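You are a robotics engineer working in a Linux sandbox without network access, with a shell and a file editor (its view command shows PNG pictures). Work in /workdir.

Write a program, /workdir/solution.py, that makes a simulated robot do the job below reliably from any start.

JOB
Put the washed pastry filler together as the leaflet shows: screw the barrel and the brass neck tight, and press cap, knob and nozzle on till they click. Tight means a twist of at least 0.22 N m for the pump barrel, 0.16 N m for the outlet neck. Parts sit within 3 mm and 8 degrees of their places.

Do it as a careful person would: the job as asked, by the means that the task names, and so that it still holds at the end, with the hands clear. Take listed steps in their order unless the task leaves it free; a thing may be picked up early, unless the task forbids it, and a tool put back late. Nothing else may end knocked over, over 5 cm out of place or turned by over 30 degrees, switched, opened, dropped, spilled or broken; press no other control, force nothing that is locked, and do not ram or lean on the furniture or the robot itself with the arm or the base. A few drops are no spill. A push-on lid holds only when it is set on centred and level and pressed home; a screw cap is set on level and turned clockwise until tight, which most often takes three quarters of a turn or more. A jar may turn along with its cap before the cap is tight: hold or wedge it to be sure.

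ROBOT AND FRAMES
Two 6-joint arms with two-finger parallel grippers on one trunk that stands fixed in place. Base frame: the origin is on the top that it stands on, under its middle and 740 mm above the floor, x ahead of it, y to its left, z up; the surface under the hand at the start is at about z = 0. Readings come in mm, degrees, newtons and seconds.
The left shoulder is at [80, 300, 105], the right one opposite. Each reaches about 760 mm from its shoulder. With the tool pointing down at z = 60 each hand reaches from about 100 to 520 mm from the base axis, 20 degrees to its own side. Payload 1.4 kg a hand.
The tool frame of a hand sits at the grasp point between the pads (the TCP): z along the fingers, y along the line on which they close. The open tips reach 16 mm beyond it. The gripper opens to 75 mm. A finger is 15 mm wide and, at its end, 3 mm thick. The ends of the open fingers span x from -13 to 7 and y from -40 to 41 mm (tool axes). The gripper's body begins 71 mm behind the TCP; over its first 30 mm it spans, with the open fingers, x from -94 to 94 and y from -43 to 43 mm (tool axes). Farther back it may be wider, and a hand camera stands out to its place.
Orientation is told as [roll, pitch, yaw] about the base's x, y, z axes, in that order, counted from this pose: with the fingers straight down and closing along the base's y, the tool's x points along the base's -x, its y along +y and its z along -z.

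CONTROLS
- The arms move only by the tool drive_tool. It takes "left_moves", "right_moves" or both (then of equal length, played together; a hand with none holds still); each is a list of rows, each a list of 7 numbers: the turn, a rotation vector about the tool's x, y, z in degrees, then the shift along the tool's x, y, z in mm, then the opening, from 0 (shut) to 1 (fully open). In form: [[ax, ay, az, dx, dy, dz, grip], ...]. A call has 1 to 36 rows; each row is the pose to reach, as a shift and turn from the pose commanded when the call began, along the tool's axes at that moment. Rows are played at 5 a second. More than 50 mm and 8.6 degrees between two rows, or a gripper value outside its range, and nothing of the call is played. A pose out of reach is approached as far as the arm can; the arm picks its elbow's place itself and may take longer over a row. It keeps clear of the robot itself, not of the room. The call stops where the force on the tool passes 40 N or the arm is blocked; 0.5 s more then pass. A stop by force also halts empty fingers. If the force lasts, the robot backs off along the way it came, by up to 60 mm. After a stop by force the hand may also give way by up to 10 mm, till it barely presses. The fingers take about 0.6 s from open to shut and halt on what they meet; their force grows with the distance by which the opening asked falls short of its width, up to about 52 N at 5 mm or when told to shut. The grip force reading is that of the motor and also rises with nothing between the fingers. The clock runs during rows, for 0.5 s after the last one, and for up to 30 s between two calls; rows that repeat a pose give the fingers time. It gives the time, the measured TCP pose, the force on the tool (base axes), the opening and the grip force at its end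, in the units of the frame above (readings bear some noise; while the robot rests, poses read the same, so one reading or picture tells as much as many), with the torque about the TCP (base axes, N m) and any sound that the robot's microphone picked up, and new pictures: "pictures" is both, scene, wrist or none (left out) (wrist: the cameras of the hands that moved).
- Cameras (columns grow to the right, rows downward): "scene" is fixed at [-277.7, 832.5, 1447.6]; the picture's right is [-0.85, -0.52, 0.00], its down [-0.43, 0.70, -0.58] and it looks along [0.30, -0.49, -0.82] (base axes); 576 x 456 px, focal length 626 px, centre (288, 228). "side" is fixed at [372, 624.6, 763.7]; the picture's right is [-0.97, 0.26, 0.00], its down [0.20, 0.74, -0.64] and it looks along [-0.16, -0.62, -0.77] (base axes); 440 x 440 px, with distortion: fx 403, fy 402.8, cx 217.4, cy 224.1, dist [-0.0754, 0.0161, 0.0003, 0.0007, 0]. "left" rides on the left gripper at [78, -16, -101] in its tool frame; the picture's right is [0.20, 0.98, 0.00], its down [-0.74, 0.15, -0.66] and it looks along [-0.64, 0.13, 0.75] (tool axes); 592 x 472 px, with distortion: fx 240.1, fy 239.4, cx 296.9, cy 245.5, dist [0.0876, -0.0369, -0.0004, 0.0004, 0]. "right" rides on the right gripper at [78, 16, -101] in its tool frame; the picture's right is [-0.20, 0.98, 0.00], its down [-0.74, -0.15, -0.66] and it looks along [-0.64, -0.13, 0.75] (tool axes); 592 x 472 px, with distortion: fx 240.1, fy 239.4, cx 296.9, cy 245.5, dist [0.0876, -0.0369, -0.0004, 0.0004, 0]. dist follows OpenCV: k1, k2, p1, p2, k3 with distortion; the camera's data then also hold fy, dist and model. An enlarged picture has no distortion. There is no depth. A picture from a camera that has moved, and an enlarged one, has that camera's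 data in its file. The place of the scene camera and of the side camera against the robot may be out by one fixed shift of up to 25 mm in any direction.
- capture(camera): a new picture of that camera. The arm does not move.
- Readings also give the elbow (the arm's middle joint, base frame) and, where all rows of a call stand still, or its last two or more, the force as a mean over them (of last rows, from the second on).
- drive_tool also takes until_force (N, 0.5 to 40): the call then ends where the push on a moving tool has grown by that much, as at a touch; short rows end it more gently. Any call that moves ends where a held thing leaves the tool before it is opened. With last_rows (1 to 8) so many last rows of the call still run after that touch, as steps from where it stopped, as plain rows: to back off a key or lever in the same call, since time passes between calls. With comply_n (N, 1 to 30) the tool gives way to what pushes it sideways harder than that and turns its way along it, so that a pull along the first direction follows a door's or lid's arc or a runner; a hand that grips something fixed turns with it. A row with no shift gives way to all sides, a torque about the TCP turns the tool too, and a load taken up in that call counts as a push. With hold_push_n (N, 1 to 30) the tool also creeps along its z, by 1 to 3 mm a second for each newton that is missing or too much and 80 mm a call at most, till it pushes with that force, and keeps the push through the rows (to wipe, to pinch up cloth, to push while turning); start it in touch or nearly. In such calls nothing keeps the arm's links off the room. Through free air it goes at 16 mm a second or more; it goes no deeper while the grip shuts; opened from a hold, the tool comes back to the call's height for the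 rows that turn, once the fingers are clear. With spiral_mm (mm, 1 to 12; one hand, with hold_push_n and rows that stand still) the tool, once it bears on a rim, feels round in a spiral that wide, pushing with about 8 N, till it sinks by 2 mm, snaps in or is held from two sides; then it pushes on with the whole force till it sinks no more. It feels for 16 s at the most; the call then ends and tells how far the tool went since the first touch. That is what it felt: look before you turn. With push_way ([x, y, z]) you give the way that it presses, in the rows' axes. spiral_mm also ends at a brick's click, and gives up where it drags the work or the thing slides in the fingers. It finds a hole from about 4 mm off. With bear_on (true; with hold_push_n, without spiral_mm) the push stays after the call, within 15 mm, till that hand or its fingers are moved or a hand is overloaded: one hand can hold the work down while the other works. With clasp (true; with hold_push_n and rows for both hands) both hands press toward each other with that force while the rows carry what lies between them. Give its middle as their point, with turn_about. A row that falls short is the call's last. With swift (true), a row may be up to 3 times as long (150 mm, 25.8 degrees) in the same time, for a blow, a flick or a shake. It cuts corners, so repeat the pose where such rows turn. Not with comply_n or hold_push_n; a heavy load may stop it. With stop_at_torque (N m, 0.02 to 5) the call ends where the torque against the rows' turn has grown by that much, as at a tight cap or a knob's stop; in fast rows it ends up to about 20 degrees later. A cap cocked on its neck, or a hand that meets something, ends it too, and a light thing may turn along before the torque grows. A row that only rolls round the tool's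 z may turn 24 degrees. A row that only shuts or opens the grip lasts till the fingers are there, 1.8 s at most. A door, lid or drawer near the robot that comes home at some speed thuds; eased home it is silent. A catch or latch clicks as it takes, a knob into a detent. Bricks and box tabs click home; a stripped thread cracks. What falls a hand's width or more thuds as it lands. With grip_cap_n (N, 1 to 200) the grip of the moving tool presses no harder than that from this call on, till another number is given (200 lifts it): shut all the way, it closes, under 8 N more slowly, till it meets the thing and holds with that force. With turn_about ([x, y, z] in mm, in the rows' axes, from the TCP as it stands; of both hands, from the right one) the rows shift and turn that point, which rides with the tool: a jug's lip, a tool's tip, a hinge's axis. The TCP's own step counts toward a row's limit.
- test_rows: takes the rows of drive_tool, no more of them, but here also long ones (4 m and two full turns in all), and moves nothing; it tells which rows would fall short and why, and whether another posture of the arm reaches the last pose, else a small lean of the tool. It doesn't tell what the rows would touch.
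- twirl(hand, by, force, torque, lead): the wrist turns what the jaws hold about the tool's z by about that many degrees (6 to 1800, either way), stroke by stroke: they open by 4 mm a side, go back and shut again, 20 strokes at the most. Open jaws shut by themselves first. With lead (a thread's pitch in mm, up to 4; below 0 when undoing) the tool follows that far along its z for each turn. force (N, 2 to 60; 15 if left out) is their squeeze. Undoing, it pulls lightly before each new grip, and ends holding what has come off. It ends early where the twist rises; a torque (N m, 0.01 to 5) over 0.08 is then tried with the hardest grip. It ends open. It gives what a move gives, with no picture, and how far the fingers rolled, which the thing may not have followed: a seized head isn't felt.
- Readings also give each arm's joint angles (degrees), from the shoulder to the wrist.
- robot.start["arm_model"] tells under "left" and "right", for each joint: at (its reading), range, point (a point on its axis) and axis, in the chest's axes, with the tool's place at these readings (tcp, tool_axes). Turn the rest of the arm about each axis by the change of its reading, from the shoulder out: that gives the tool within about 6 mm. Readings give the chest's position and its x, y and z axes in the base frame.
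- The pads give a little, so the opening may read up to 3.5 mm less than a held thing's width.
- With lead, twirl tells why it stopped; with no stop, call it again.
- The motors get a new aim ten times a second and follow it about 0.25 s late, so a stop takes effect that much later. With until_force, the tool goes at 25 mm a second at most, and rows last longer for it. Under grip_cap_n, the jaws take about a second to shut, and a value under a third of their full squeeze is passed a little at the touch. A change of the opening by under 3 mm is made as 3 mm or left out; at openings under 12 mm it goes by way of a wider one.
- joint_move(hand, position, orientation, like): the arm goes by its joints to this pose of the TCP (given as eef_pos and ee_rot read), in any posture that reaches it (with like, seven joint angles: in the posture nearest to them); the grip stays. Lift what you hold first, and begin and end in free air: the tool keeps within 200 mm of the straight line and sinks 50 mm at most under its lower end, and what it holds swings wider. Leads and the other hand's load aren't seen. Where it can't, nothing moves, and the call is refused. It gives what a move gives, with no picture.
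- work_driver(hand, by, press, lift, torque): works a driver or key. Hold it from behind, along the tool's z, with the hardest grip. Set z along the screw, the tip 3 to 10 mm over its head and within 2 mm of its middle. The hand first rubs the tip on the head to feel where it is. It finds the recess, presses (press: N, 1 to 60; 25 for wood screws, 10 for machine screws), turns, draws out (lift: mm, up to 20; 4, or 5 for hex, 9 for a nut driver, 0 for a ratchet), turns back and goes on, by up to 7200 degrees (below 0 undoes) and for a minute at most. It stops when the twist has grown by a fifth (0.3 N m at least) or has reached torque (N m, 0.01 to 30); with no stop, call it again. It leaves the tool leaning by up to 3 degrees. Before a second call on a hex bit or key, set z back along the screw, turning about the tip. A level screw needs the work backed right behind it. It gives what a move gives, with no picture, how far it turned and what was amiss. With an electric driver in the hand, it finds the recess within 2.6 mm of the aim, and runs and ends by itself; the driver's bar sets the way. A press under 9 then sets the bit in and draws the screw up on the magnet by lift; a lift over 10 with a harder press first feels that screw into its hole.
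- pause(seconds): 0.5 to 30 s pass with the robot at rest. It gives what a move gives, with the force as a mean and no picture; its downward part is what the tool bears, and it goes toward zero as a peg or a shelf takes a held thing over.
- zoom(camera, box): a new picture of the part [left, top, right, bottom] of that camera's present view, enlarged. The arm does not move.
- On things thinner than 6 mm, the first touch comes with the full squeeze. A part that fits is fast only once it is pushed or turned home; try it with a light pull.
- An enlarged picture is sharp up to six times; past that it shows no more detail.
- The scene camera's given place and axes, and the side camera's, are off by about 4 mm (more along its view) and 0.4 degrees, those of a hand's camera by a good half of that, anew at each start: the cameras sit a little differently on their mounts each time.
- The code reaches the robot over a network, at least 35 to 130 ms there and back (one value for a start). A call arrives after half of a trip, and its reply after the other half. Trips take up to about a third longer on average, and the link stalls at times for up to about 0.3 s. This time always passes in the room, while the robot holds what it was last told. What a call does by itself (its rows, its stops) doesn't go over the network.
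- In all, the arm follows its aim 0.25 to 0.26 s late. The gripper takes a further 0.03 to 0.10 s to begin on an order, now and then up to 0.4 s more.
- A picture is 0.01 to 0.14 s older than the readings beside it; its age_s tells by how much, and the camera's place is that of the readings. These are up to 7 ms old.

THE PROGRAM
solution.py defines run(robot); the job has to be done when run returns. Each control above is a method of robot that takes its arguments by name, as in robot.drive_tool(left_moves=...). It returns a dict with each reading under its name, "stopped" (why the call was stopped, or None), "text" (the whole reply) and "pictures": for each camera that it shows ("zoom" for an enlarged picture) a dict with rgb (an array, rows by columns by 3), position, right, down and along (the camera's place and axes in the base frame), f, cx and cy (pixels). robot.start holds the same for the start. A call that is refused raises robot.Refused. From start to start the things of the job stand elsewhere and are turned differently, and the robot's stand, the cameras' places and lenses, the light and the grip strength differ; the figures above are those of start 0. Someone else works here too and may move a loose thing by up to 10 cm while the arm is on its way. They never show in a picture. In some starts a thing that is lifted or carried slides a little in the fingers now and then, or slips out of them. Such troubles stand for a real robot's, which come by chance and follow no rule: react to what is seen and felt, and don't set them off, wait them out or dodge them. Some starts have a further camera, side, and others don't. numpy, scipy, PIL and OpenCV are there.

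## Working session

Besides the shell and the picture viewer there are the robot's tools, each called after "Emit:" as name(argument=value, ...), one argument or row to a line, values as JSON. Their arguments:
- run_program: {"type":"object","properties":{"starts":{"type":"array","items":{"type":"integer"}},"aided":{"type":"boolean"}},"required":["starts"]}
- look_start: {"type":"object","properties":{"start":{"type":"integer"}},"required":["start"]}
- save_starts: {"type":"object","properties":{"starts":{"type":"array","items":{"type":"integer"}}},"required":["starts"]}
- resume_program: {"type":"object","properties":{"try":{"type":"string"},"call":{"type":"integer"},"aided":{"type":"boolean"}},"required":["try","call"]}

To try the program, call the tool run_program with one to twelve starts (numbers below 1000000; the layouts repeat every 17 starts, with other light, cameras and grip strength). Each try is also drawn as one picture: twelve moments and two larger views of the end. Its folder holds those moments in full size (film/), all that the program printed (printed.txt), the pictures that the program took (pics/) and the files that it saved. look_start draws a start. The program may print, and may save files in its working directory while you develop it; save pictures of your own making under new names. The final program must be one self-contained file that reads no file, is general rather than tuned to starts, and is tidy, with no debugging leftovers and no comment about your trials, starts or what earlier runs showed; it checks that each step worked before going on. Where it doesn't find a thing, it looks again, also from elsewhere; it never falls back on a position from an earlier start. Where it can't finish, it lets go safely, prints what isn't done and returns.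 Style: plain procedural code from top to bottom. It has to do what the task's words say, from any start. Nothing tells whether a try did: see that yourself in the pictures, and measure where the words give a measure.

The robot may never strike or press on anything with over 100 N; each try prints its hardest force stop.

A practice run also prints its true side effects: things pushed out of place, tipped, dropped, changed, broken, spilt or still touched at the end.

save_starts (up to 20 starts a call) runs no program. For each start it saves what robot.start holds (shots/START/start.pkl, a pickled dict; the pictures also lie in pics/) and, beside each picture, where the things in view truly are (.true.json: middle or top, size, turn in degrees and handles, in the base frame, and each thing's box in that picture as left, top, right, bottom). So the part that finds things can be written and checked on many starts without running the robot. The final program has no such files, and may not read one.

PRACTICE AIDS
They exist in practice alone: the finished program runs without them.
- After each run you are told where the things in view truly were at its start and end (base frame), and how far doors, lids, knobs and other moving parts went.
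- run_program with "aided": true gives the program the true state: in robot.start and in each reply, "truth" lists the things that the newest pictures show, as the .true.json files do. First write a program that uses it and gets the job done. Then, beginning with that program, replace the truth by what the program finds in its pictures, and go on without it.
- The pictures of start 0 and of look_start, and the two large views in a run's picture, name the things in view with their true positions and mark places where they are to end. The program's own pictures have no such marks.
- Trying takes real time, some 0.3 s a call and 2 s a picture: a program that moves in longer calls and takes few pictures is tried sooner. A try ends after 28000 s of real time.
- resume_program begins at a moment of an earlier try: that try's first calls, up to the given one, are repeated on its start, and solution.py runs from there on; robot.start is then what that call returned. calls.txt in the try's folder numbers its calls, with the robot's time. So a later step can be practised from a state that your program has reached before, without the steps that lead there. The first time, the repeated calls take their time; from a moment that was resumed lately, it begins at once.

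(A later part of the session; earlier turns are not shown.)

View /tmp/m.png

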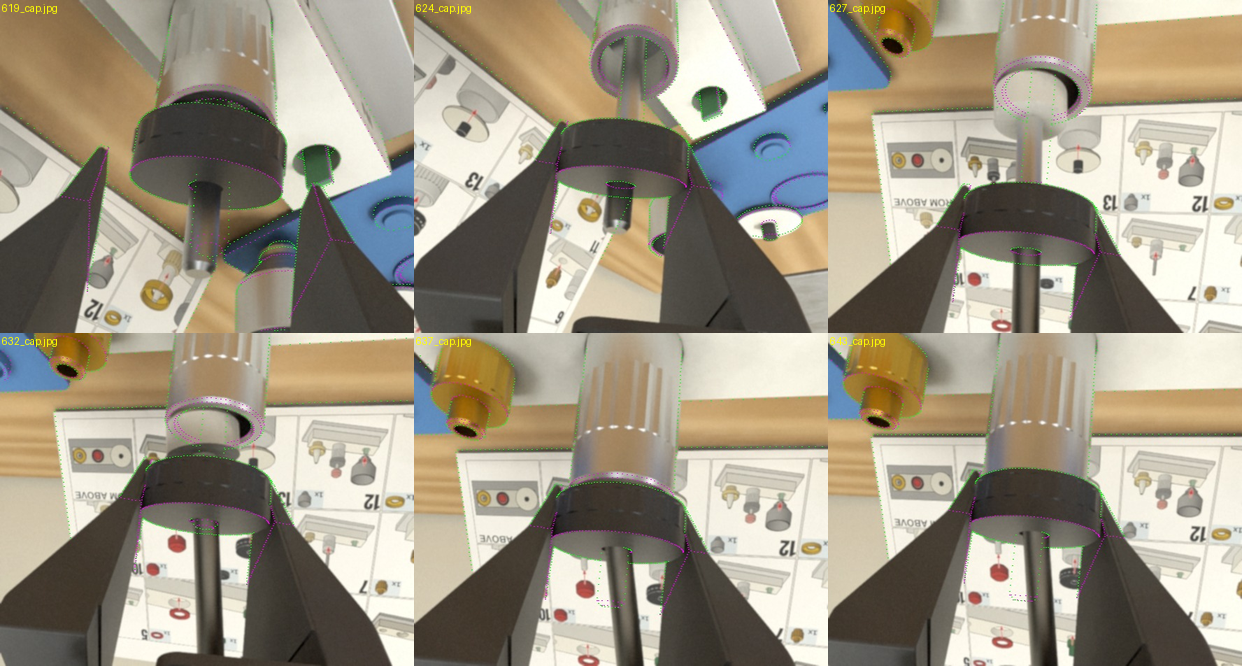

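```bash
cd /workdir && ls && wc -l src/*.py && cat build.py && cat src/j_fit.py
```

```text
build.py
dev
exp
pics
runs
shots
solution.py
src
src_bak2
src_bak3
src_bak4
start0
   77 src/a_head.py
  172 src/b_shapes.py
  130 src/c_arm.py
  401 src/d_see.py
  141 src/e_room.py
  128 src/f_move.py
  125 src/g_survey.py
  182 src/h_plan.py
  199 src/i_handle.py
  308 src/j_fit.py
 1863 total
#!/usr/bin/env python3
"""build.py [final] [main file]: joins src/*.py into solution.py (lines marked #DEV are dropped in the final one)"""
import sys,glob,re
final='final' in sys.argv
mains=[a for a in sys.argv[1:] if a.endswith('.py')]
txt=''.join(open(f).read() for f in sorted(glob.glob('/workdir/src/[a-z]_*.py')))
if final:
    txt=''.join(l for l in txt.splitlines(True) if '#DEV' not in l).rstrip()+'\n'
else:
    txt+='\n'+open('/workdir/dev/hooks.py').read()
    open('/workdir/dev/lib.py','w').write(txt)
    for m in mains: txt+='\n'+open(m).read()
if final or mains: open('/workdir/solution.py','w').write(txt)
compile(txt,'s','exec'); print(len(txt.splitlines()),'lines')
# ---------------------------------------------------------------- fitting

# Degrees by which the joints yield to each N m.
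GIVE = np.array([0.18, 0.14, 0.17, 1.4, 1.5, 6.0])
# The twist in N m that counts as tight: the 0.22 that is asked, and room for the joints' friction in the reading.
FIRM_TWIST = 0.6


def push(w, arm, tool, force):
    """Lets the pads, held up at a pose of the tool, push straight down with a force."""
    q = joints_for(w, arm, tool)
    frames = chain(q + joint_errors(w, arm, q))
    at, down = carry(frames[-1], 6 * UP), -force * foot_pose(w, arm)[2, :3]
    torques = [sign * np.cross(at - frame[:3, 3], down) @ frame[:3, axis] / 1000 for frame, (axis, sign) in zip(frames, JOINT_AXES)]
    give = (GIVE + np.maximum(w.x[arm.slots][SAG], 0)) * torques
    return drive(w, arm, [np.clip(goal + give, LOW, HIGH) for goal in in_reach([q])], rest=2)


def press(w, arm, tool):
    """Pushes the gripped part down harder and harder until it clicks, and eases off."""
    clicks = w.clicks
    for force in (10, 18, 25, 32, 38):
        stopped = push(w, arm, tool, force)['stopped']
        log('  press', force, arm.force, miss(w, arm, tool))  #DEV
        if w.clicks > clicks or stopped or arm.force[2] > 30:
            break
    push(w, arm, tool, 0)


def bring(w, arm, step):
    """Carries the held part over its seat. Returns the spin at which it is to go in, or None."""
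    thing = arm.load
    costs = seat_costs(w, arm, thing, step, inverse(thing.T)[None], np.array([arm.width]), FINE_SPINS, 2.5)[0]
    for i in np.argsort(costs)[:24:6]:
        if np.isfinite(costs[i]) and travel(w, arm, joints_for(w, arm, holding(w, arm, step, FINE_SPINS[i], approach(step)[0]))):
            return FINE_SPINS[i]
    return None


def holding(w, arm, step, spin, height):
    """The pose of the tool that puts the held part in line with its seat, with its lower end at this height."""
    return seat_pose(w, step, height) @ turn(2, spin) @ inverse(arm.load.T)


def line_up(w, arm, step, spin, heights):
    """Brings the held part just over its seat by sight."""
    for height in heights:
        reach(w, arm, holding(w, arm, step, spin, height), 1.5, until_force=22)
        look_in_hand(w, arm, seat_pose(w, step, step.entry)[:3, 3])
        log('  over seat', unscrew(inverse(seat_pose(w, step, height) @ turn(2, spin)) @ place_of(w, arm.load)))  #DEV
        if height > heights[-1] and off_seat(w, arm.load, step) > 2:
            reach(w, arm, holding(w, arm, step, spin, height), 1.2, until_force=22)
    reach(w, arm, holding(w, arm, step, spin, step.entry + 2), 0.7)


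def guide(w, arm, tool, offsets, **options):
    """Leads the tool through these offsets from a pose."""
    drive(w, arm, in_reach(joints_for(w, arm, pose(at=offsets) @ tool)), **options)


def past_rim(w, arm, step):
    """Looks whether the held part has passed the rim of its seat, allowing for the arm's bending."""
    loosen(w, arm, 0.45)
    look_in_hand(w, arm, seat_pose(w, step, step.entry)[:3, 3])
    depth = step.entry - place_of(w, arm.load)[2, 3]
    log('  depth', depth, arm.force, w.x[arm.slots][PLAY])  #DEV
    loosen(w, arm, 0)
    return depth > 2.7


def feel_in(w, arm, step, spin):
    """Lowers the held part past the rim of its seat; if it catches, pushes it, then circles on the rim. Says whether it went in."""
    rim, down = holding(w, arm, step, spin, step.entry), np.outer(np.linspace(0, -7, 5), UP)
    guide(w, arm, rim, down)
    if past_rim(w, arm, step):
        return True
    push(w, arm, shift(0, 0, -3) @ rim, 9)
    if past_rim(w, arm, step):
        return True
    circles = [(r * np.cos(1.05 * i), r * np.sin(1.05 * i), -2.3) for i, r in enumerate(np.r_[0, np.linspace(1, 4, 20), 2, 0])]
    guide(w, arm, rim, np.r_[circles, down[2:]])
    return past_rim(w, arm, step)


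def take_as_seated(w, thing, step, spin=0):
    """Believes a part to be in its seat."""
    height = step.release if step.finish == 'screw' and not thing.fast else step.home
    spread = [1.5, 1.5, 3, 10, 10, 5] if step.finish == 'sweep' else [0.5, 0.5, 2.5, 1, 1, 5]
    put(w, thing, inverse(w.base.T) @ seat_pose(w, step, height) @ turn(2, spin), spread, fitted=True)


def enter(w, arm, step, spin):
    """Lines the held part up and lowers it into its seat, in a few goes, unless it has slid to the fingertips. Says whether it went in."""
    for heights, doubt in ((approach(step), 0.25), (approach(step)[-1:], 0.5)) * 2:
        shake(w, arm, doubt)
        line_up(w, arm, step, spin, heights)
        checkpoint(w, step, 'held %d' % spin)  #DEV
        if inverse(arm.load.T)[2, 3] > arm.pinch + 18:
            break
        if step.release >= step.entry or feel_in(w, arm, step, spin):
            way = np.r_[np.arange(0, step.entry - 8 - step.release, 4)[:0:-1], 0]
            guide(w, arm, holding(w, arm, step, spin, step.release), np.outer(way, UP), until_force=16)
            log('  down', place_of(w, arm.load)[2, 3], arm.force)  #DEV
            if place_of(w, arm.load)[2, 3] < step.release + 14:
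                return True
    return False


def insert(w, arm, step, spin):
    """Puts the held part into its seat, presses it on if it has to click, and lets it go. Keeps it if it won't go in."""
    thing, clicks, stages = arm.load, w.clicks, [step]
    if step.name == 'cap':
        # It has to find the rod first, and then the rim of the barrel.
        stages = [Bag(**vars(step) | {'release': 136}), Bag(**vars(step) | {'on': 'barrel', 'entry': 113.5})]
    if not all(enter(w, arm, stage, spin) for stage in stages):
        slide(w, arm, holding(w, arm, step, spin, approach(step)[0]))
        return
    if step.finish == 'press' and w.clicks == clicks:
        press(w, arm, holding(w, arm, stages[-1], spin, step.release))
    let_go(w, arm, 10, max(25, thing.body.high[2] + 18 - inverse(thing.T)[2, 3]))
    take_as_seated(w, thing, step, spin)
    thing.fast = step.finish == 'press' and w.clicks > clicks


def plan_stroke(w, thing, T):
    """The arm and the grip with which a part at T is best turned, and the length of a stroke."""
    kept, thing.T, best = thing.T, None, (np.inf, None)
    for arm in w.arms.values():
        grips = grips_of(arm, thing)
        ok = grips.final & (np.abs(grips.lean) < 40)
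        G, width = grips.G[ok], grips.width[ok]
        turning = grip_costs(w, arm, T, G, width + 12, 0)
        costs = grip_costs(w, arm, T, G, width + 12, 40) + (grips.cost + 0.2 * np.abs(grips.lean))[ok, None]
        for count in range(1, 11):
            worst = np.max([np.roll(turning, k, -1) for k in range(count + 1)], 0) + costs + 70 / count
            g, s = np.unravel_index(worst.argmin(), worst.shape)
            best = min(best, (worst[g, s], Bag(arm=arm, G=turn(2, SPINS[s]) @ G[g], width=width[g], stroke=15 * count)), key=lambda pair: pair[0])
    thing.T = kept
    return best[1]


def tighten(w, plan, seat):
    """Turns the part between the open fingers clockwise, stroke by stroke. Says whether it came to bear a firm twist."""
    arm, snug, tight = plan.arm, False, False

    def postures(angles, height):
        return in_reach(joints_for(w, arm, shift(0, 0, height) @ seat @ turn(2, -angles) @ plan.G))

    for _ in range(2200 // plan.stroke):
        set_fingers(w, arm, 0)
        if not holds(arm, plan.width):
            set_fingers(w, arm, plan.width + 12)
            break
        angles = np.arange(5, min(plan.stroke, 45) + 1, 5) if snug else np.arange(7.5, plan.stroke + 1, 7.5)
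        if snug:
            tight, snug = any(drive(w, arm, [q])[arm.name + '_ft_torque'][2] > FIRM_TWIST for q in postures(angles, -1.5)), False
        else:
            snug = bool(drive(w, arm, postures(angles, -1.5), stop_at_torque=0.1)['stopped'])
        log('  turn', snug, tight, arm.gap, arm.force, np.array(DEV.last[arm.name + '_ft_torque']), arm.aim - arm.q)  #DEV
        set_fingers(w, arm, plan.width + 12)
        done = angles[np.argmin([length(q - arm.q) for q in postures(angles, 0)] or 0)]
        drive(w, arm, postures(np.r_[np.arange(done, 0, -7.5), 0], 0))
        settle(arm)
        if tight:
            break
    return tight


def sweep_rim(w, plan, seat):
    """Closes the fingertips just over the rim from several sides, which tips in a ring that has caught on it."""
    for angle in np.linspace(0, min(plan.stroke, 135), 4):
        reach(w, plan.arm, seat @ turn(2, -angle) @ plan.G, 1.2, 2, until_force=22)
        set_fingers(w, plan.arm, plan.width - 7, 8)
        set_fingers(w, plan.arm, plan.width + 12)


def make_fast(w, thing, step):
    """Comes from above to a part that is in its seat, and screws, presses or sweeps it home."""
    level = step.entry if step.finish == 'sweep' else step.home
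    plan = plan_stroke(w, thing, seat_pose(w, step, level))
    if not plan:
        return
    arm = plan.arm
    log('stroke', arm.name, angle_between(-plan.G[:3, 2], UP), plan.stroke, plan.G[:3, 3])  #DEV
    take_turn(w, arm)
    set_fingers(w, arm, plan.width + 12)
    if not travel(w, arm, joints_for(w, arm, seat_pose(w, step, level + 40) @ plan.G)):
        return
    for heights in ((40, 20), (0,)):
        seen(w, look(w, arm, middle_of(w, thing), 70), thing)
        there = all(reach(w, arm, seat_pose(w, step, level + height) @ plan.G, 0.9 + height / 20, until_force=22) for height in heights)
    checkpoint(w, step, 'fast')  #DEV
    seat, thing.fast = seat_pose(w, step, level), there
    if there and step.finish == 'screw':
        thing.fast = tighten(w, plan, seat)
    elif there and step.finish == 'sweep':
        sweep_rim(w, plan, seat)
    elif there:
        set_fingers(w, arm, 0, step.squeeze)
        press(w, arm, seat @ plan.G)
        set_fingers(w, arm, plan.width + 12)
    slide(w, arm, shift(0, 0, 40) @ tool_pose(w, arm))
    take_as_seated(w, thing, step)


def ball_shows(w, pic, step):
    """Whether a ball covers the dark bore in the middle of a valve seat."""
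    points = grid_round((step.x, 0), 22, 1, 8).reshape(-1, 3)
    radius = length(points[:, :2] - (step.x, 0))
    light = sample(pic.lab, project(pic.lens, carry(inverse(pic.pose) @ w.base.T, points))[0])[:, 0]
    log('  ball', light[radius < 3].mean() / np.median(light[(radius > 5.5) & (radius < 8)]), len(pic.marks))  #DEV
    return light[radius < 3].mean() > 0.9 * np.median(light[(radius > 5.5) & (radius < 8)])


def off_seat(w, thing, step):
    """How far the lower end of a part is from the axis of its seat."""
    return length((place_of(w, thing) - seat_pose(w, step, 0))[:2, 3])


def askew(w, step):
    """Poses in which a part may have caught on its way into its seat."""
    leans = [np.eye(4), *(turn(2, np.arange(0, 360, 60)) @ turn(1, 15))]
    return [seat_pose(w, step, height) @ lean for height in np.arange(step.entry + 2, step.home, -10) for lean in leans]


def seated_height(w, thing, step):
    """Looks how high the lower end of a part stands in its seat. If it isn't in there, it counts as loose and endlessly high."""
    point, deep = middle_of(w, thing), step.home + thing.body.high[2] < 50
    for slant in (0, 5, 10) if deep else (40, 25, 55):
        for pic in close_looks(w, point, 170, 70, [slant]):
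            if thing.kind == 'ball' and ball_shows(w, pic, step):
                return step.home
            if thing.kind != 'ball' and seen(w, pic, thing) and place_of(w, thing)[2, 3] < step.entry - 1:
                log('  true', place_of(w, thing)[2, 3], TRUE.get(thing.kind), TRUE.get(thing.kind, {}).get('foot_top_z'))  #DEV
                return place_of(w, thing)[2, 3]
    log('LOOSE')  #DEV
    put(w, thing, at_rest(w, thing.body, np.eye(4), point) if thing.kind == 'ball' else place_of(w, thing), [0] * 6)
    kept = thing.T
    if thing.kind == 'ball' or not examine(w, thing, askew(w, step)):
        thing.T = kept
    elif off_seat(w, thing, step) < 4 and angle_between(thing.T[:3, 2], UP) < 6 and thing.T[2, 3] < min(step.entry - 1, step.home + 12):
        height = thing.T[2, 3]
        take_as_seated(w, thing, step)
        return height
    thing.fast = False
    return np.inf


# ---------------------------------------------------------------- the job

def fetch(w, thing, step):
    """Takes a loose part and fits it, or sets it down where it can be taken with a better grip."""
    plan, lay = plan_grip(w, thing, step), thing.T
    if plan and pick(w, thing, plan, step.squeeze):
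        arm = plan.arm
        spin = bring(w, arm, step) if plan.direct else None
        if spin is not None:
            insert(w, arm, step, spin)
        if arm.load and (spin is not None or not set_down(w, arm, plan.rests)):
            put_back(w, arm, lay)


def do_step(w, step):
    """Fits one part and checks it, and tries again where something goes amiss. Says whether it is home."""
    thing = w.things[step.name]
    for _ in range(10):
        checkpoint(w, step)  #DEV
        try:
            if thing.fitted:
                make_fast(w, thing, step)
            elif inspect(w, thing):
                fetch(w, thing, step)
            else:
                return False
        except Slipped:
            print(f'The {thing.kind} slipped out of the fingers; looking for it.')
            log('SLIPPED')  #DEV
            if off_seat(w, thing, step) < 20:
                take_as_seated(w, thing, step)
        if thing.fitted and (thing.fast or step.finish != 'sweep'):
            if seated_height(w, thing, step) < step.home + 3.2 and (thing.fast or step.finish == 'set'):
                return True
    return False


def stand_clear(w):
    """Lets go of what is still held and parks both arms."""
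    for arm in w.arms.values():
        if arm.load:
            lower(w, arm, tool_pose(w, arm))
    for arm in w.arms.values():
        take_turn(w, arm)


def run(robot):
    robot = Spy(robot)  #DEV
    w, todo = new_world(robot), list(STEPS)
    try:
        if find_fixtures(w):
            survey(w)
            while todo and do_step(w, todo[0]):
                log('DONE', todo[0].name)  #DEV
                todo.pop(0)
    except robot.Refused as refusal:
        print('A move was refused:', refusal)
    stand_clear(w)
    log('END', len(todo))  #DEV
    print('Not fitted: ' + ', '.join(step.name for step in todo) if todo else 'The pastry filler is assembled.')
```

```bash
cd /workdir && cat src/h_plan.py src/i_handle.py
```

```text
# ---------------------------------------------------------------- choosing grips

def leaflet_step(name, on, x, entry, release, home, lean, squeeze, finish):
    return Bag(name=name, on=on, x=x, entry=entry, release=release, home=home, lean=lean, squeeze=squeeze, finish=finish)


# The part, what takes it and where along the base; the heights of its lower end as it meets that, is let go
# and is home; how far the hand may lean, how hard it squeezes, and what makes the part fast.
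STEPS = [leaflet_step(*row) for row in (
    ('ball', 'base', IN, 50, 50, 19, 35, 15, 'set'),
    ('ball 2', 'base', OUT, 50, 50, 19, 35, 15, 'set'),
    ('cage', 'base', IN, 50, 32, 21, 60, 200, 'set'),
    ('gasket', 'base', PUMP, 50, 51, 34, 25, 5, 'sweep'),
    ('barrel', 'base', PUMP, 50, 45, 38.5, 60, 200, 'screw'),
    ('neck', 'base', OUT, 50, 45, 39.5, 60, 200, 'screw'),
    ('piston', 'barrel', PUMP, 113.5, 40, 39, 60, 200, 'set'),
    ('cap', 'piston', PUMP, 144, 104, 104, 50, 200, 'press'),
    ('knob', 'piston', PUMP, 153.5, 141.5, 141.5, 60, 200, 'press'),
    ('nozzle', 'neck', OUT, 84.5, 73, 72.5, 60, 200, 'press'),
    ('collar', 'nozzle', OUT, 127.5, 74.5, 72.5, 50, 20, 'set'),
    ('hopper', 'base', IN, 50, 40, 39, 45, 200, 'set'),
    ('cover', 'hopper', IN, 127, 121.5, 121, 50, 200, 'set'))]
HOVER = 20

# Where the fingers may pinch each kind: heights along its axis, the width there, the stretch that has
# this width, how far the pinch lies off the axis, and whether the part can be fitted in that grip.
PINCHES = {
    'ball': [([8], 16, (8, 8), 0, True)],
    'cage': [([38, 32, 26], 13, (20, 46), 0, True), ([9], 24, (0, 16), 0, False)],
    'gasket': [([2.6, 3.3, 4], 39, (0, 5), 0, True)],
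    'barrel': [([62, 50], 40, (0, 75), 0, True), ([35, 15], 40, (0, 75), 0, False)],
    'neck': [([23], 32, (11, 33), 0, True), ([40], 16, (33, 45), 0, False), ([4], 24, (0, 11), 0, False)],
    'piston': [([92, 86], 10, (14, 113), 0, True), ([65, 35], 10, (14, 113), 0, False), ([7], 29, (0, 14), 0, False)],
    'cap': [([8], 49, (0, 16), 0, True)],
    'knob': [([13], 32, (6, 20), 0, True)],
    'nozzle': [([12, 16], 23, (0, 20), 0, True)],
    'collar': [([7], 54, (0, 13), 0, True)],
    'hopper': [([77], 3.3, (44, 88), side * 36.2, True) for side in (1, -1)],
    'cover': [([21], 18, (10, 29), 0, True)],
}
LEANS = np.array([0, 10, 20, 30, 37, 44, 51, 58, 66, 90, 114, 122, 129, 136, 143, 150, 165])
SPINS, FINE_SPINS = np.arange(0, 360, 15), np.arange(0, 360, 3)
SPARES = (17, 7)
SLANTS = (0, -12, 12)
LYING = {'cage': 98, 'piston': 95, 'nozzle': 101}


def grips_of(arm, thing):
    """All grips on a thing, as poses of the tool in its frame, apart from the spin about its axis."""
    out = []
    for heights, width, (low, high), aside, final in PINCHES[thing.kind]:
        blade = thing.kind == 'cage' and final
        aheads = {14: 0} if thing.kind == 'gasket' else {3: 0, 7: 0, 11: 0, 13.5: 0, 15.5: 0} if blade else {3: 0, 7: 0, 11: 0, 13.5: 30}
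        for height, lean, ahead in product(heights, np.r_[-LEANS[:0:-1], LEANS, 180], aheads):
            G = shift(0, aside, height) @ turn(1, lean + 180) @ shift(1, 0, -ahead)
            x, _, z = carry(inverse(G), np.outer(np.arange(low, high + 0.5), UP)).T
            touch = ((z < 16) & (z > -12) & (x < 7) & (x > np.interp(z, (-12, 16), (-29, -4.4)))).sum()
            balls = hand_balls(arm, width + 3 + 2 * bool(aside))
            if (distance_to(thing.body, carry(G, balls[:, :3])) > balls[:, 3] - 0.5).all():
                cost = 60 / (touch + 4) + 0.25 * ahead + 0.03 * abs(height - thing.body.middle[2]) + aheads[ahead]
                out.append((G, width, lean, cost, final))
    for lean, ahead in product((-90, 90), (5, 9, 12)) if thing.kind in ('cage', 'neck', 'knob', 'nozzle') else ():
        out.append((pose(at=thing.body.middle) @ turn(1, lean + 180) @ turn(2, 90) @ shift(1, 0, -ahead), thing.body.high[2], lean, 12 + ahead, False))
    return Bag(**dict(zip(('G', 'width', 'lean', 'cost', 'final'), map(np.array, zip(*out)))))


def grip_costs(w, arm, T, G, opening, lift, spins=SPINS, slack=0):
    """The cost of each grip at each spin on a thing at T; endless where the arm can't take it and go straight up by the lift.

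    Slack eases the margins, for a grip that came out a little off the planned one."""
    tools = (T @ turn(2, spins)) @ G[:, None]
    costs = np.full(tools.shape[:2], np.inf)
    corners = [(x, y, z) for x, z in ((7, 16), (-98, -50), (98, -95)) for y in (-3, 3)]
    g, s = np.nonzero(carry(tools, corners)[..., 2].min(-1) > -slack)
    q = joints_for(w, arm, tools[g, s])
    ok = joint_room(q) > 2 - slack
    g, s, q = g[ok], s[ok], q[ok]
    room = np.minimum(joint_room(q), joint_room(joints_for(w, arm, shift(0, 0, np.broadcast_to(lift, len(G))[g]) @ tools[g, s])) + 1 + slack)
    ok = np.nonzero(room > 2 - slack)[0]
    for part in np.array_split(ok, len(ok) // 500 + 1) if len(ok) else ():
        gaps = clearance(w, arm, q[part], opening[g[part]])
        cost = np.interp(gaps, (-2, 0.8, 2, 5, 20), (130, 12, 5, 2, 0.4)) + 25 / np.maximum(room[part], 0.5) + 0.03 * np.abs(q[part, 4]) + 0.01 * np.abs(q[part, 5])
        cost += 0.06 * np.maximum(length(tools[g[part], s[part], :2, 3] - arm.foot[:2, 3]) - 420, 0)
        costs[g[part], s[part]] = np.where(gaps > 0.8 - slack, cost, np.inf)
    return costs


def pick_costs(w, arm, thing, grips, spins):
    """The costs of taking a thing where it lies, by how far the fingers open, grip and spin, and those spins."""
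    spins = spins + np.degrees(np.arctan2(thing.T[2, 1], thing.T[2, 0]))
    costs = np.array([grip_costs(w, arm, thing.T, grips.G, grips.width + spare, 45, spins, 1.5) + 30 / spare for spare in SPARES])
    if thing.kind == 'cage':
        costs += 6 * np.abs(np.sin(np.radians(spins)))
    return costs + grips.cost[:, None] + 25 * np.abs((thing.T @ turn(2, spins))[:, 2, 1]), spins


def rest_costs(w, arm, rest, G, width, slack=0):
    """The costs of setting a thing down, by how far it leans as it is let go, grip and spin."""
    return np.array([grip_costs(w, arm, shift(0, 0, abs(slant) / 6) @ rest.T, G @ turn(1, slant), width + 14, 45, rest.spins, slack) + abs(slant)
                     for slant in SLANTS])


def seat_pose(w, step, height):
    """The pose of a step's part with its lower end at this height over the table, in line with what takes it."""
    at = carry(w.base.T, [step.x, 0, height])
    if step.on != 'base':
        T = place_of(w, w.things[step.on])
        at = T[:3, 3] + T[:3, 2] * min(height - T[2, 3], w.things[step.on].body.high[2])
    return pose(w.base.T[:3, :3], [at[0], at[1], height])


def approach(step):
    """The heights at which a part stops over its seat to be lined up. The hopper passes over the cage's stem first."""
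    return step.entry + np.array((17 + HOVER, 17 + 4, 4) if step.name == 'hopper' else (HOVER, 4))


def seat_costs(w, arm, thing, step, G, width, spins=SPINS, slack=0):
    """The cost of fitting the part with each grip at each spin."""
    lean = angle_between(-G[:, :3, 2], UP)
    costs = np.full((len(G), len(spins)), np.inf)
    ok = lean < step.lean + 3 * slack
    lift = np.maximum(approach(step)[0] - step.release, thing.body.high[2] + 18 - G[ok, 2, 3])
    costs[ok] = grip_costs(w, arm, seat_pose(w, step, step.release), G[ok], width[ok] + 10, lift, spins, slack)
    return costs + 0.12 * lean[:, None]


def free_spots(w, thing, count):
    """Places on the bare table with room round them, among the things that are known to stand on it."""
    known = np.concatenate([carry(t.T, t.body.skin)[:, :2] for t in map(w.things.get, FIXTURES) if t.T is not None])
    hull = ConvexHull(known).equations
    spots = grid_round((350, 0), 10, 20, 30).reshape(-1, 3)
    spots = spots[((spots[:, :2] @ hull[:, :2].T + hull[:, 2]).max(1) < -20) & (spots[:, 0] > 110)]
    room = np.full(len(spots), 90.0)
    for other in w.things.values():
        if other.T is not None and other is not thing and not other.holder:
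            room = np.minimum(room, distance_to(other.body, carry(inverse(place_of(w, other)), spots)))
    wish, out = room - 0.04 * length(spots - w.base.T[:3, 3]), []
    for _ in range(count):
        if room[wish.argmax()] > thing.body.size + 12:
            out.append(spots[wish.argmax()])
        wish -= 60 * np.exp(-(length(spots - spots[wish.argmax()]) / 80) ** 2)
    return out


def plan_grip(w, thing, step):
    """The best arm and grip to take a thing with, and where it may be set down for a better grip."""
    arms = list(w.arms.values())
    grips = grips_of(arms[0], thing)
    again = np.zeros((2, len(grips.lean)))
    for name, lean in thing.tried:
        again[HANDS.index(name)] += np.abs(grips.lean - lean) < 10
    for spins in (SPINS, FINE_SPINS):
        picks = [pick_costs(w, arm, thing, grips, spins) for arm in arms]
        first = np.array([costs.min((0, 2)) for costs, _ in picks]) + 5 * again ** 2
        if first.min() < 35:
            break
    kept, thing.T = thing.T, None
    last = np.array([seat_costs(w, arm, thing, step, grips.G, grips.width).min(1) for arm in arms]) + np.where(grips.final, 0, np.inf)
    onward, rests = last, []
    for turns, enough in (([np.eye(4)], 45), (turn(2, np.arange(0, 360, 45)) @ turn(1, LYING.get(thing.kind, 90)), 55)):
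        if (first + onward).min() > enough and np.isfinite(first).any():
            for spot, rot in product(free_spots(w, thing, 8 if len(turns) == 1 else 5), turns):
                rests.append(Bag(T=at_rest(w, thing.body, rot, spot), spins=SPINS if len(turns) == 1 else np.array([0, 180])))
                rests[-1].costs = np.array([rest_costs(w, arm, rests[-1], grips.G, grips.width).min(2) for arm in arms])
            for _ in range(3):
                for rest in rests:
                    rest.value = (rest.costs[:, 0] + grips.cost + onward).min() + 20 + 5 * len(thing.tried)
                onward = np.min([last] + [rest.costs.min(1) + rest.value for rest in rests], 0)
    thing.T = kept
    a, g = np.unravel_index((first + onward).argmin(), first.shape)
    log('plan', thing.name, arms[a].name, 'lean', grips.lean[g], 'G', grips.G[g][:3, 3], 'first', first[a, g], 'last', last[a, g], 'onward', onward[a, g], len(rests))  #DEV
    if not np.isfinite(first[a, g] + onward[a, g]):
        return None
    costs, spins = picks[a]
    spare, spin = np.unravel_index(costs[:, g].argmin(), costs[:, g].shape)
    thing.tried.append((arms[a].name, grips.lean[g]))
    for rest in rests:
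        rest.spins = rest.spins - spins[spin]
    return Bag(arm=arms[a], G=turn(2, spins[spin]) @ grips.G[g], width=grips.width[g], opening=grips.width[g] + SPARES[spare],
               direct=last[a, g] <= onward[a, g], rests=rests)


# ---------------------------------------------------------------- taking and setting down

def seen(w, pic, thing, least=0.27):
    found = follow(w, pic, thing, least=least)
    log('  see', thing.name, found and (found.match, found.share, found.surprise, found.step), len(pic.marks), true_error(w, thing))  #DEV
    snap(w, pic, thing.name)  #DEV
    return bool(found and found.good)


def close_looks(w, point, distance, half, slants):
    """Pictures of a place from several sides."""
    arm, pics = nearest_arm(w, point), []
    take_turn(w, arm)
    for slant in slants:
        if go_and_see(w, arm, point, distance, slant=slant, avoid=[pic.pose[:3, 3] - point for pic in pics]):
            pics.append(look(w, arm, point, half))
    return pics


def look_alikes(thing):
    """The pose of a thing, and those that are easily taken for it."""
    if thing.kind == 'cage':
        return [thing.T @ turn(2, spin) for spin in (0, 45, 90, 135)]
    return [thing.T] + [upside_down(thing.body, thing.T)] * (thing.kind in ('knob', 'cap', 'collar', 'neck'))


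def examine(w, thing, likely=()):
    """Finds out from close by exactly how a loose thing lies, with some likely poses in mind. Says whether it is there."""
    point, known = middle_of(w, thing), [thing.T, *likely]
    pics = close_looks(w, point, 170 + thing.body.size, 70 + thing.body.size, (15, 45))
    if pics and find(w, thing, pics, [point], 30):
        known += look_alikes(thing)
    score = best_of(w, thing, known, pics, [3, 3, 3, 7, 7, 15], 0.35)
    if score and thing.kind == 'barrel': log('ribs', ribs(w, pics, thing))  #DEV
    if score and thing.kind == 'barrel' and ribs(w, pics, thing) < 0:
        put(w, thing, upside_down(thing.body, thing.T), [1.2, 1.2, 1.2, 3, 3, 6])
    log('inspect', thing.name, point, score, true_error(w, thing))  #DEV
    for i, pic in enumerate(pics): snap(w, pic, thing.name + '_i%d' % i)  #DEV
    if score:
        lowest = min(carry(thing.T, thing.body.skin), key=lambda corner: corner[2])
        thing.T = shift(0, 0, np.clip(ground_at(w, lowest) - lowest[2], 0, 4) * (thing.kind != 'ball')) @ thing.T
    return bool(score)


def inspect(w, thing):
    """Finds out how a loose thing lies; searches in wider and wider rings if it is gone. Says whether it was found."""
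    point = middle_of(w, w.base if thing.T is None else thing)
    if thing.T is not None and examine(w, thing):
        return True
    spots = table_spots(w)
    away = length((spots - point)[:, :2])
    for near, far in ((0, 170), (140, 400), (370, 2000), (0, 400)):
        ring, thing.not_at = spots[(away >= near) & (away < far)], []
        pics = sweep(w, ring, 3, 8) if len(ring) else []
        log('search', thing.name, near, far, len(pics), TRUE.get(thing.name))  #DEV
        dump(w, pics, 'search%d' % DEV.n)  #DEV
        while pics and len(thing.not_at) < 3 and find(w, thing, pics, ring, 40, 0.3):
            place = middle_of(w, thing)
            if examine(w, thing):
                thing.not_at = []
                return True
            thing.not_at.append(place)
    return False


def set_fingers(w, arm, gap, squeeze=200):
    return drive(w, arm, [], grip=gap, rest=3, grip_cap_n=squeeze)


def come_down(w, arm, thing, G):
    """Brings the open fingers down round a thing by sight. Says whether they got there; a grip that was blocked counts twice as tried."""
    clear = travel(w, arm, joints_for(w, arm, shift(0, 0, 45) @ thing.T @ G))
    for heights in ((45, 20), (5, 0)) if clear else ():
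        pic = look(w, arm, middle_of(w, thing), thing.body.size + 30)
        there = seen(w, pic, thing)
        if not there:
            shake(w, arm, 0.6)
            there = seen(w, pic, thing, 0.38)
        clear = not there or all(reach(w, arm, shift(0, 0, height) @ thing.T @ G, 1.1 + height / 30, until_force=22) for height in heights)
        if not (there and clear):
            slide(w, arm, shift(0, 0, 45) @ thing.T @ G)
            break
    thing.tried += thing.tried[-1:] * (not clear)
    return clear and there


def pick(w, thing, plan, squeeze):
    """Takes a thing and lifts it. Says whether it is in the hand."""
    arm = plan.arm
    take_turn(w, arm)
    set_fingers(w, arm, plan.opening)
    if not come_down(w, arm, thing, plan.G):
        return False
    off = unscrew(inverse(thing.T @ plan.G) @ tool_pose(w, arm))
    log('  close', thing.name, off)  #DEV
    set_fingers(w, arm, 0, squeeze)
    if thing.kind == 'cage' and plan.width < 20:
        # The flat stem turns between the fingers until they hold its faces or its edges.
        plan.width, spin = (4, 0) if arm.gap < 7 else (13, 90)
        plan.G = turn(2, spin - np.degrees(np.arctan2(-plan.G[0, 1], plan.G[1, 1]))) @ plan.G
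    log('  gap', arm.gap, plan.width)  #DEV
    if holds(arm, plan.width):
        put(w, thing, inverse(plan.G @ screw(off * [1, 0, 1, 0, 1, 0])), [2, 0.5, 2, 2, 5, 2], holder=arm)
        arm.load, arm.width, arm.pinch = thing, plan.width, plan.G[2, 3]
    else:
        set_fingers(w, arm, plan.opening)
    slide(w, arm, shift(0, 0, 45) @ tool_pose(w, arm))
    shake(w, arm)
    if arm.load:
        look_in_hand(w, arm, middle_of(w, thing))
    return bool(arm.load)


def shake(w, arm, degrees=0.25):
    """Allows for the arm's bending under a load that has changed."""
    w.P[arm.slots[LOCAL], arm.slots[LOCAL]] += degrees ** 2


def loosen(w, arm, degrees):
    """Forgets the play of the joints, and takes it to be at least so wide."""
    slots = arm.slots[PLAY]
    w.x[slots] = w.P[slots] = w.P[:, slots] = 0
    w.P[slots, slots] = np.maximum(SPREAD[PLAY], degrees) ** 2


def slid_pose(w, pic, thing):
    """Where a held part sits if the picture clearly shows it slid down or swung round between the pads; else None."""
    tool, blockers, marks = tool_pose(w, thing.holder), blockers_of(w, pic, thing), []
    for fall, swing in ((0, 0), (6, 0), (12, 0), (18, 0), (25, 0), (4, -15), (4, 15), (8, -35), (8, 35)):
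        T = pose(at=8 * UP - fall * tool[2, :3] * [1, 0, 1]) @ turn(1, swing) @ shift(0, 0, -8) @ thing.T
        doubt = spread_about(inverse(T) @ shift(0, 0, 8), [2.5, 0.7, 2.5, 1.5, 5, 1.5])
        found = fit(pic, thing.body, thing.colour, inverse(pic.pose) @ tool @ T, doubt, blockers)
        marks.append((found.match * min(found.share / 0.6, 1), T @ screw(found.step)) if found else (0, None))
        if marks[0][0] > 0.66:
            return None
    log('  slid?', np.array([mark for mark, _ in marks]))  #DEV
    mark, T = max(marks, key=lambda pair: pair[0])
    return T if mark > max(marks[0][0] + 0.06, 0.3) else None


def look_in_hand(w, arm, target):
    """Looks how the part sits in the fingers, and where the hand is."""
    thing = arm.load
    pic = look(w, arm, target, thing.body.size + 40)
    T = None if thing.kind == 'ball' else slid_pose(w, pic, thing)
    if T is not None:
        log('SLID', unscrew(T @ inverse(thing.T)))  #DEV
        put(w, thing, T, [1.5, 0.5, 1.5, 1.5, 3, 1.5], holder=arm)
    for spread in ([0.5, 0.1, 0.5, 0.3, 1.5, 0.3], [4, 1, 4, 3, 15, 3]):
        unsettle(w, thing, spread)
        if seen(w, pic, thing):
            break


def let_go(w, arm, spare, lift):
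    """Opens the fingers and draws the hand up."""
    put(w, arm.load, place_of(w, arm.load), [1.5, 1.5, 2, 4, 4, 4])
    arm.load = None
    set_fingers(w, arm, arm.width + spare)
    shake(w, arm)
    slide(w, arm, shift(0, 0, lift) @ tool_pose(w, arm))


def set_down(w, arm, rests):
    """Stands or lays the held part where it can be taken again with a better grip."""
    thing, G = arm.load, inverse(arm.load.T)
    costs = [rest_costs(w, arm, rest, G[None], np.array([arm.width]), 2.5)[:, 0] + rest.value for rest in rests]
    for i in np.argsort([cost.min() for cost in costs])[:4]:
        slant, spin = np.unravel_index(costs[i].argmin(), costs[i].shape)
        T = shift(0, 0, abs(SLANTS[slant]) / 6) @ rests[i].T @ turn(2, rests[i].spins[spin])
        log('  set down', T[:3, 3], SLANTS[slant], costs[i].min())  #DEV
        if np.isfinite(costs[i].min()) and travel(w, arm, joints_for(w, arm, shift(0, 0, 45) @ T @ G @ turn(1, SLANTS[slant]))):
            look_in_hand(w, arm, middle_of(w, thing))
            lower(w, arm, T @ inverse(thing.T) @ turn(1, SLANTS[slant]))
            thing.T = T
            return True
    return False


def lower(w, arm, goal):
    """Takes the tool straight over or under the goal, until the held part rests on the ground, and lets go."""
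    points = carry(goal @ arm.load.T, arm.load.body.skin)
    tips = carry(goal, [(x, y * arm.gap / 2, 16) for x in (-4.4, 7) for y in (-1, 1)])
    depth = min(points[:, 2].min(), tips[:, 2].min() - 1) - ground_at(w, points.mean(0))
    reach(w, arm, shift(0, 0, 8 - depth) @ goal, until_force=22)
    slide(w, arm, shift(0, 0, -1 - depth) @ goal, step=3, until_force=15)
    let_go(w, arm, 14, 45)


def put_back(w, arm, T):
    """Lays the held part on a free spot, tilted as it lay at T."""
    thing = arm.load
    rests = [Bag(T=at_rest(w, thing.body, turn(2, yaw) @ pose(T[:3, :3]), spot), spins=np.zeros(1), value=0)
             for spot in free_spots(w, thing, 8) for yaw in range(0, 360, 30)]
    if not set_down(w, arm, rests):
        goal = T @ inverse(thing.T)
        lower(w, arm, goal if travel(w, arm, joints_for(w, arm, shift(0, 0, 45) @ goal)) else tool_pose(w, arm))
```

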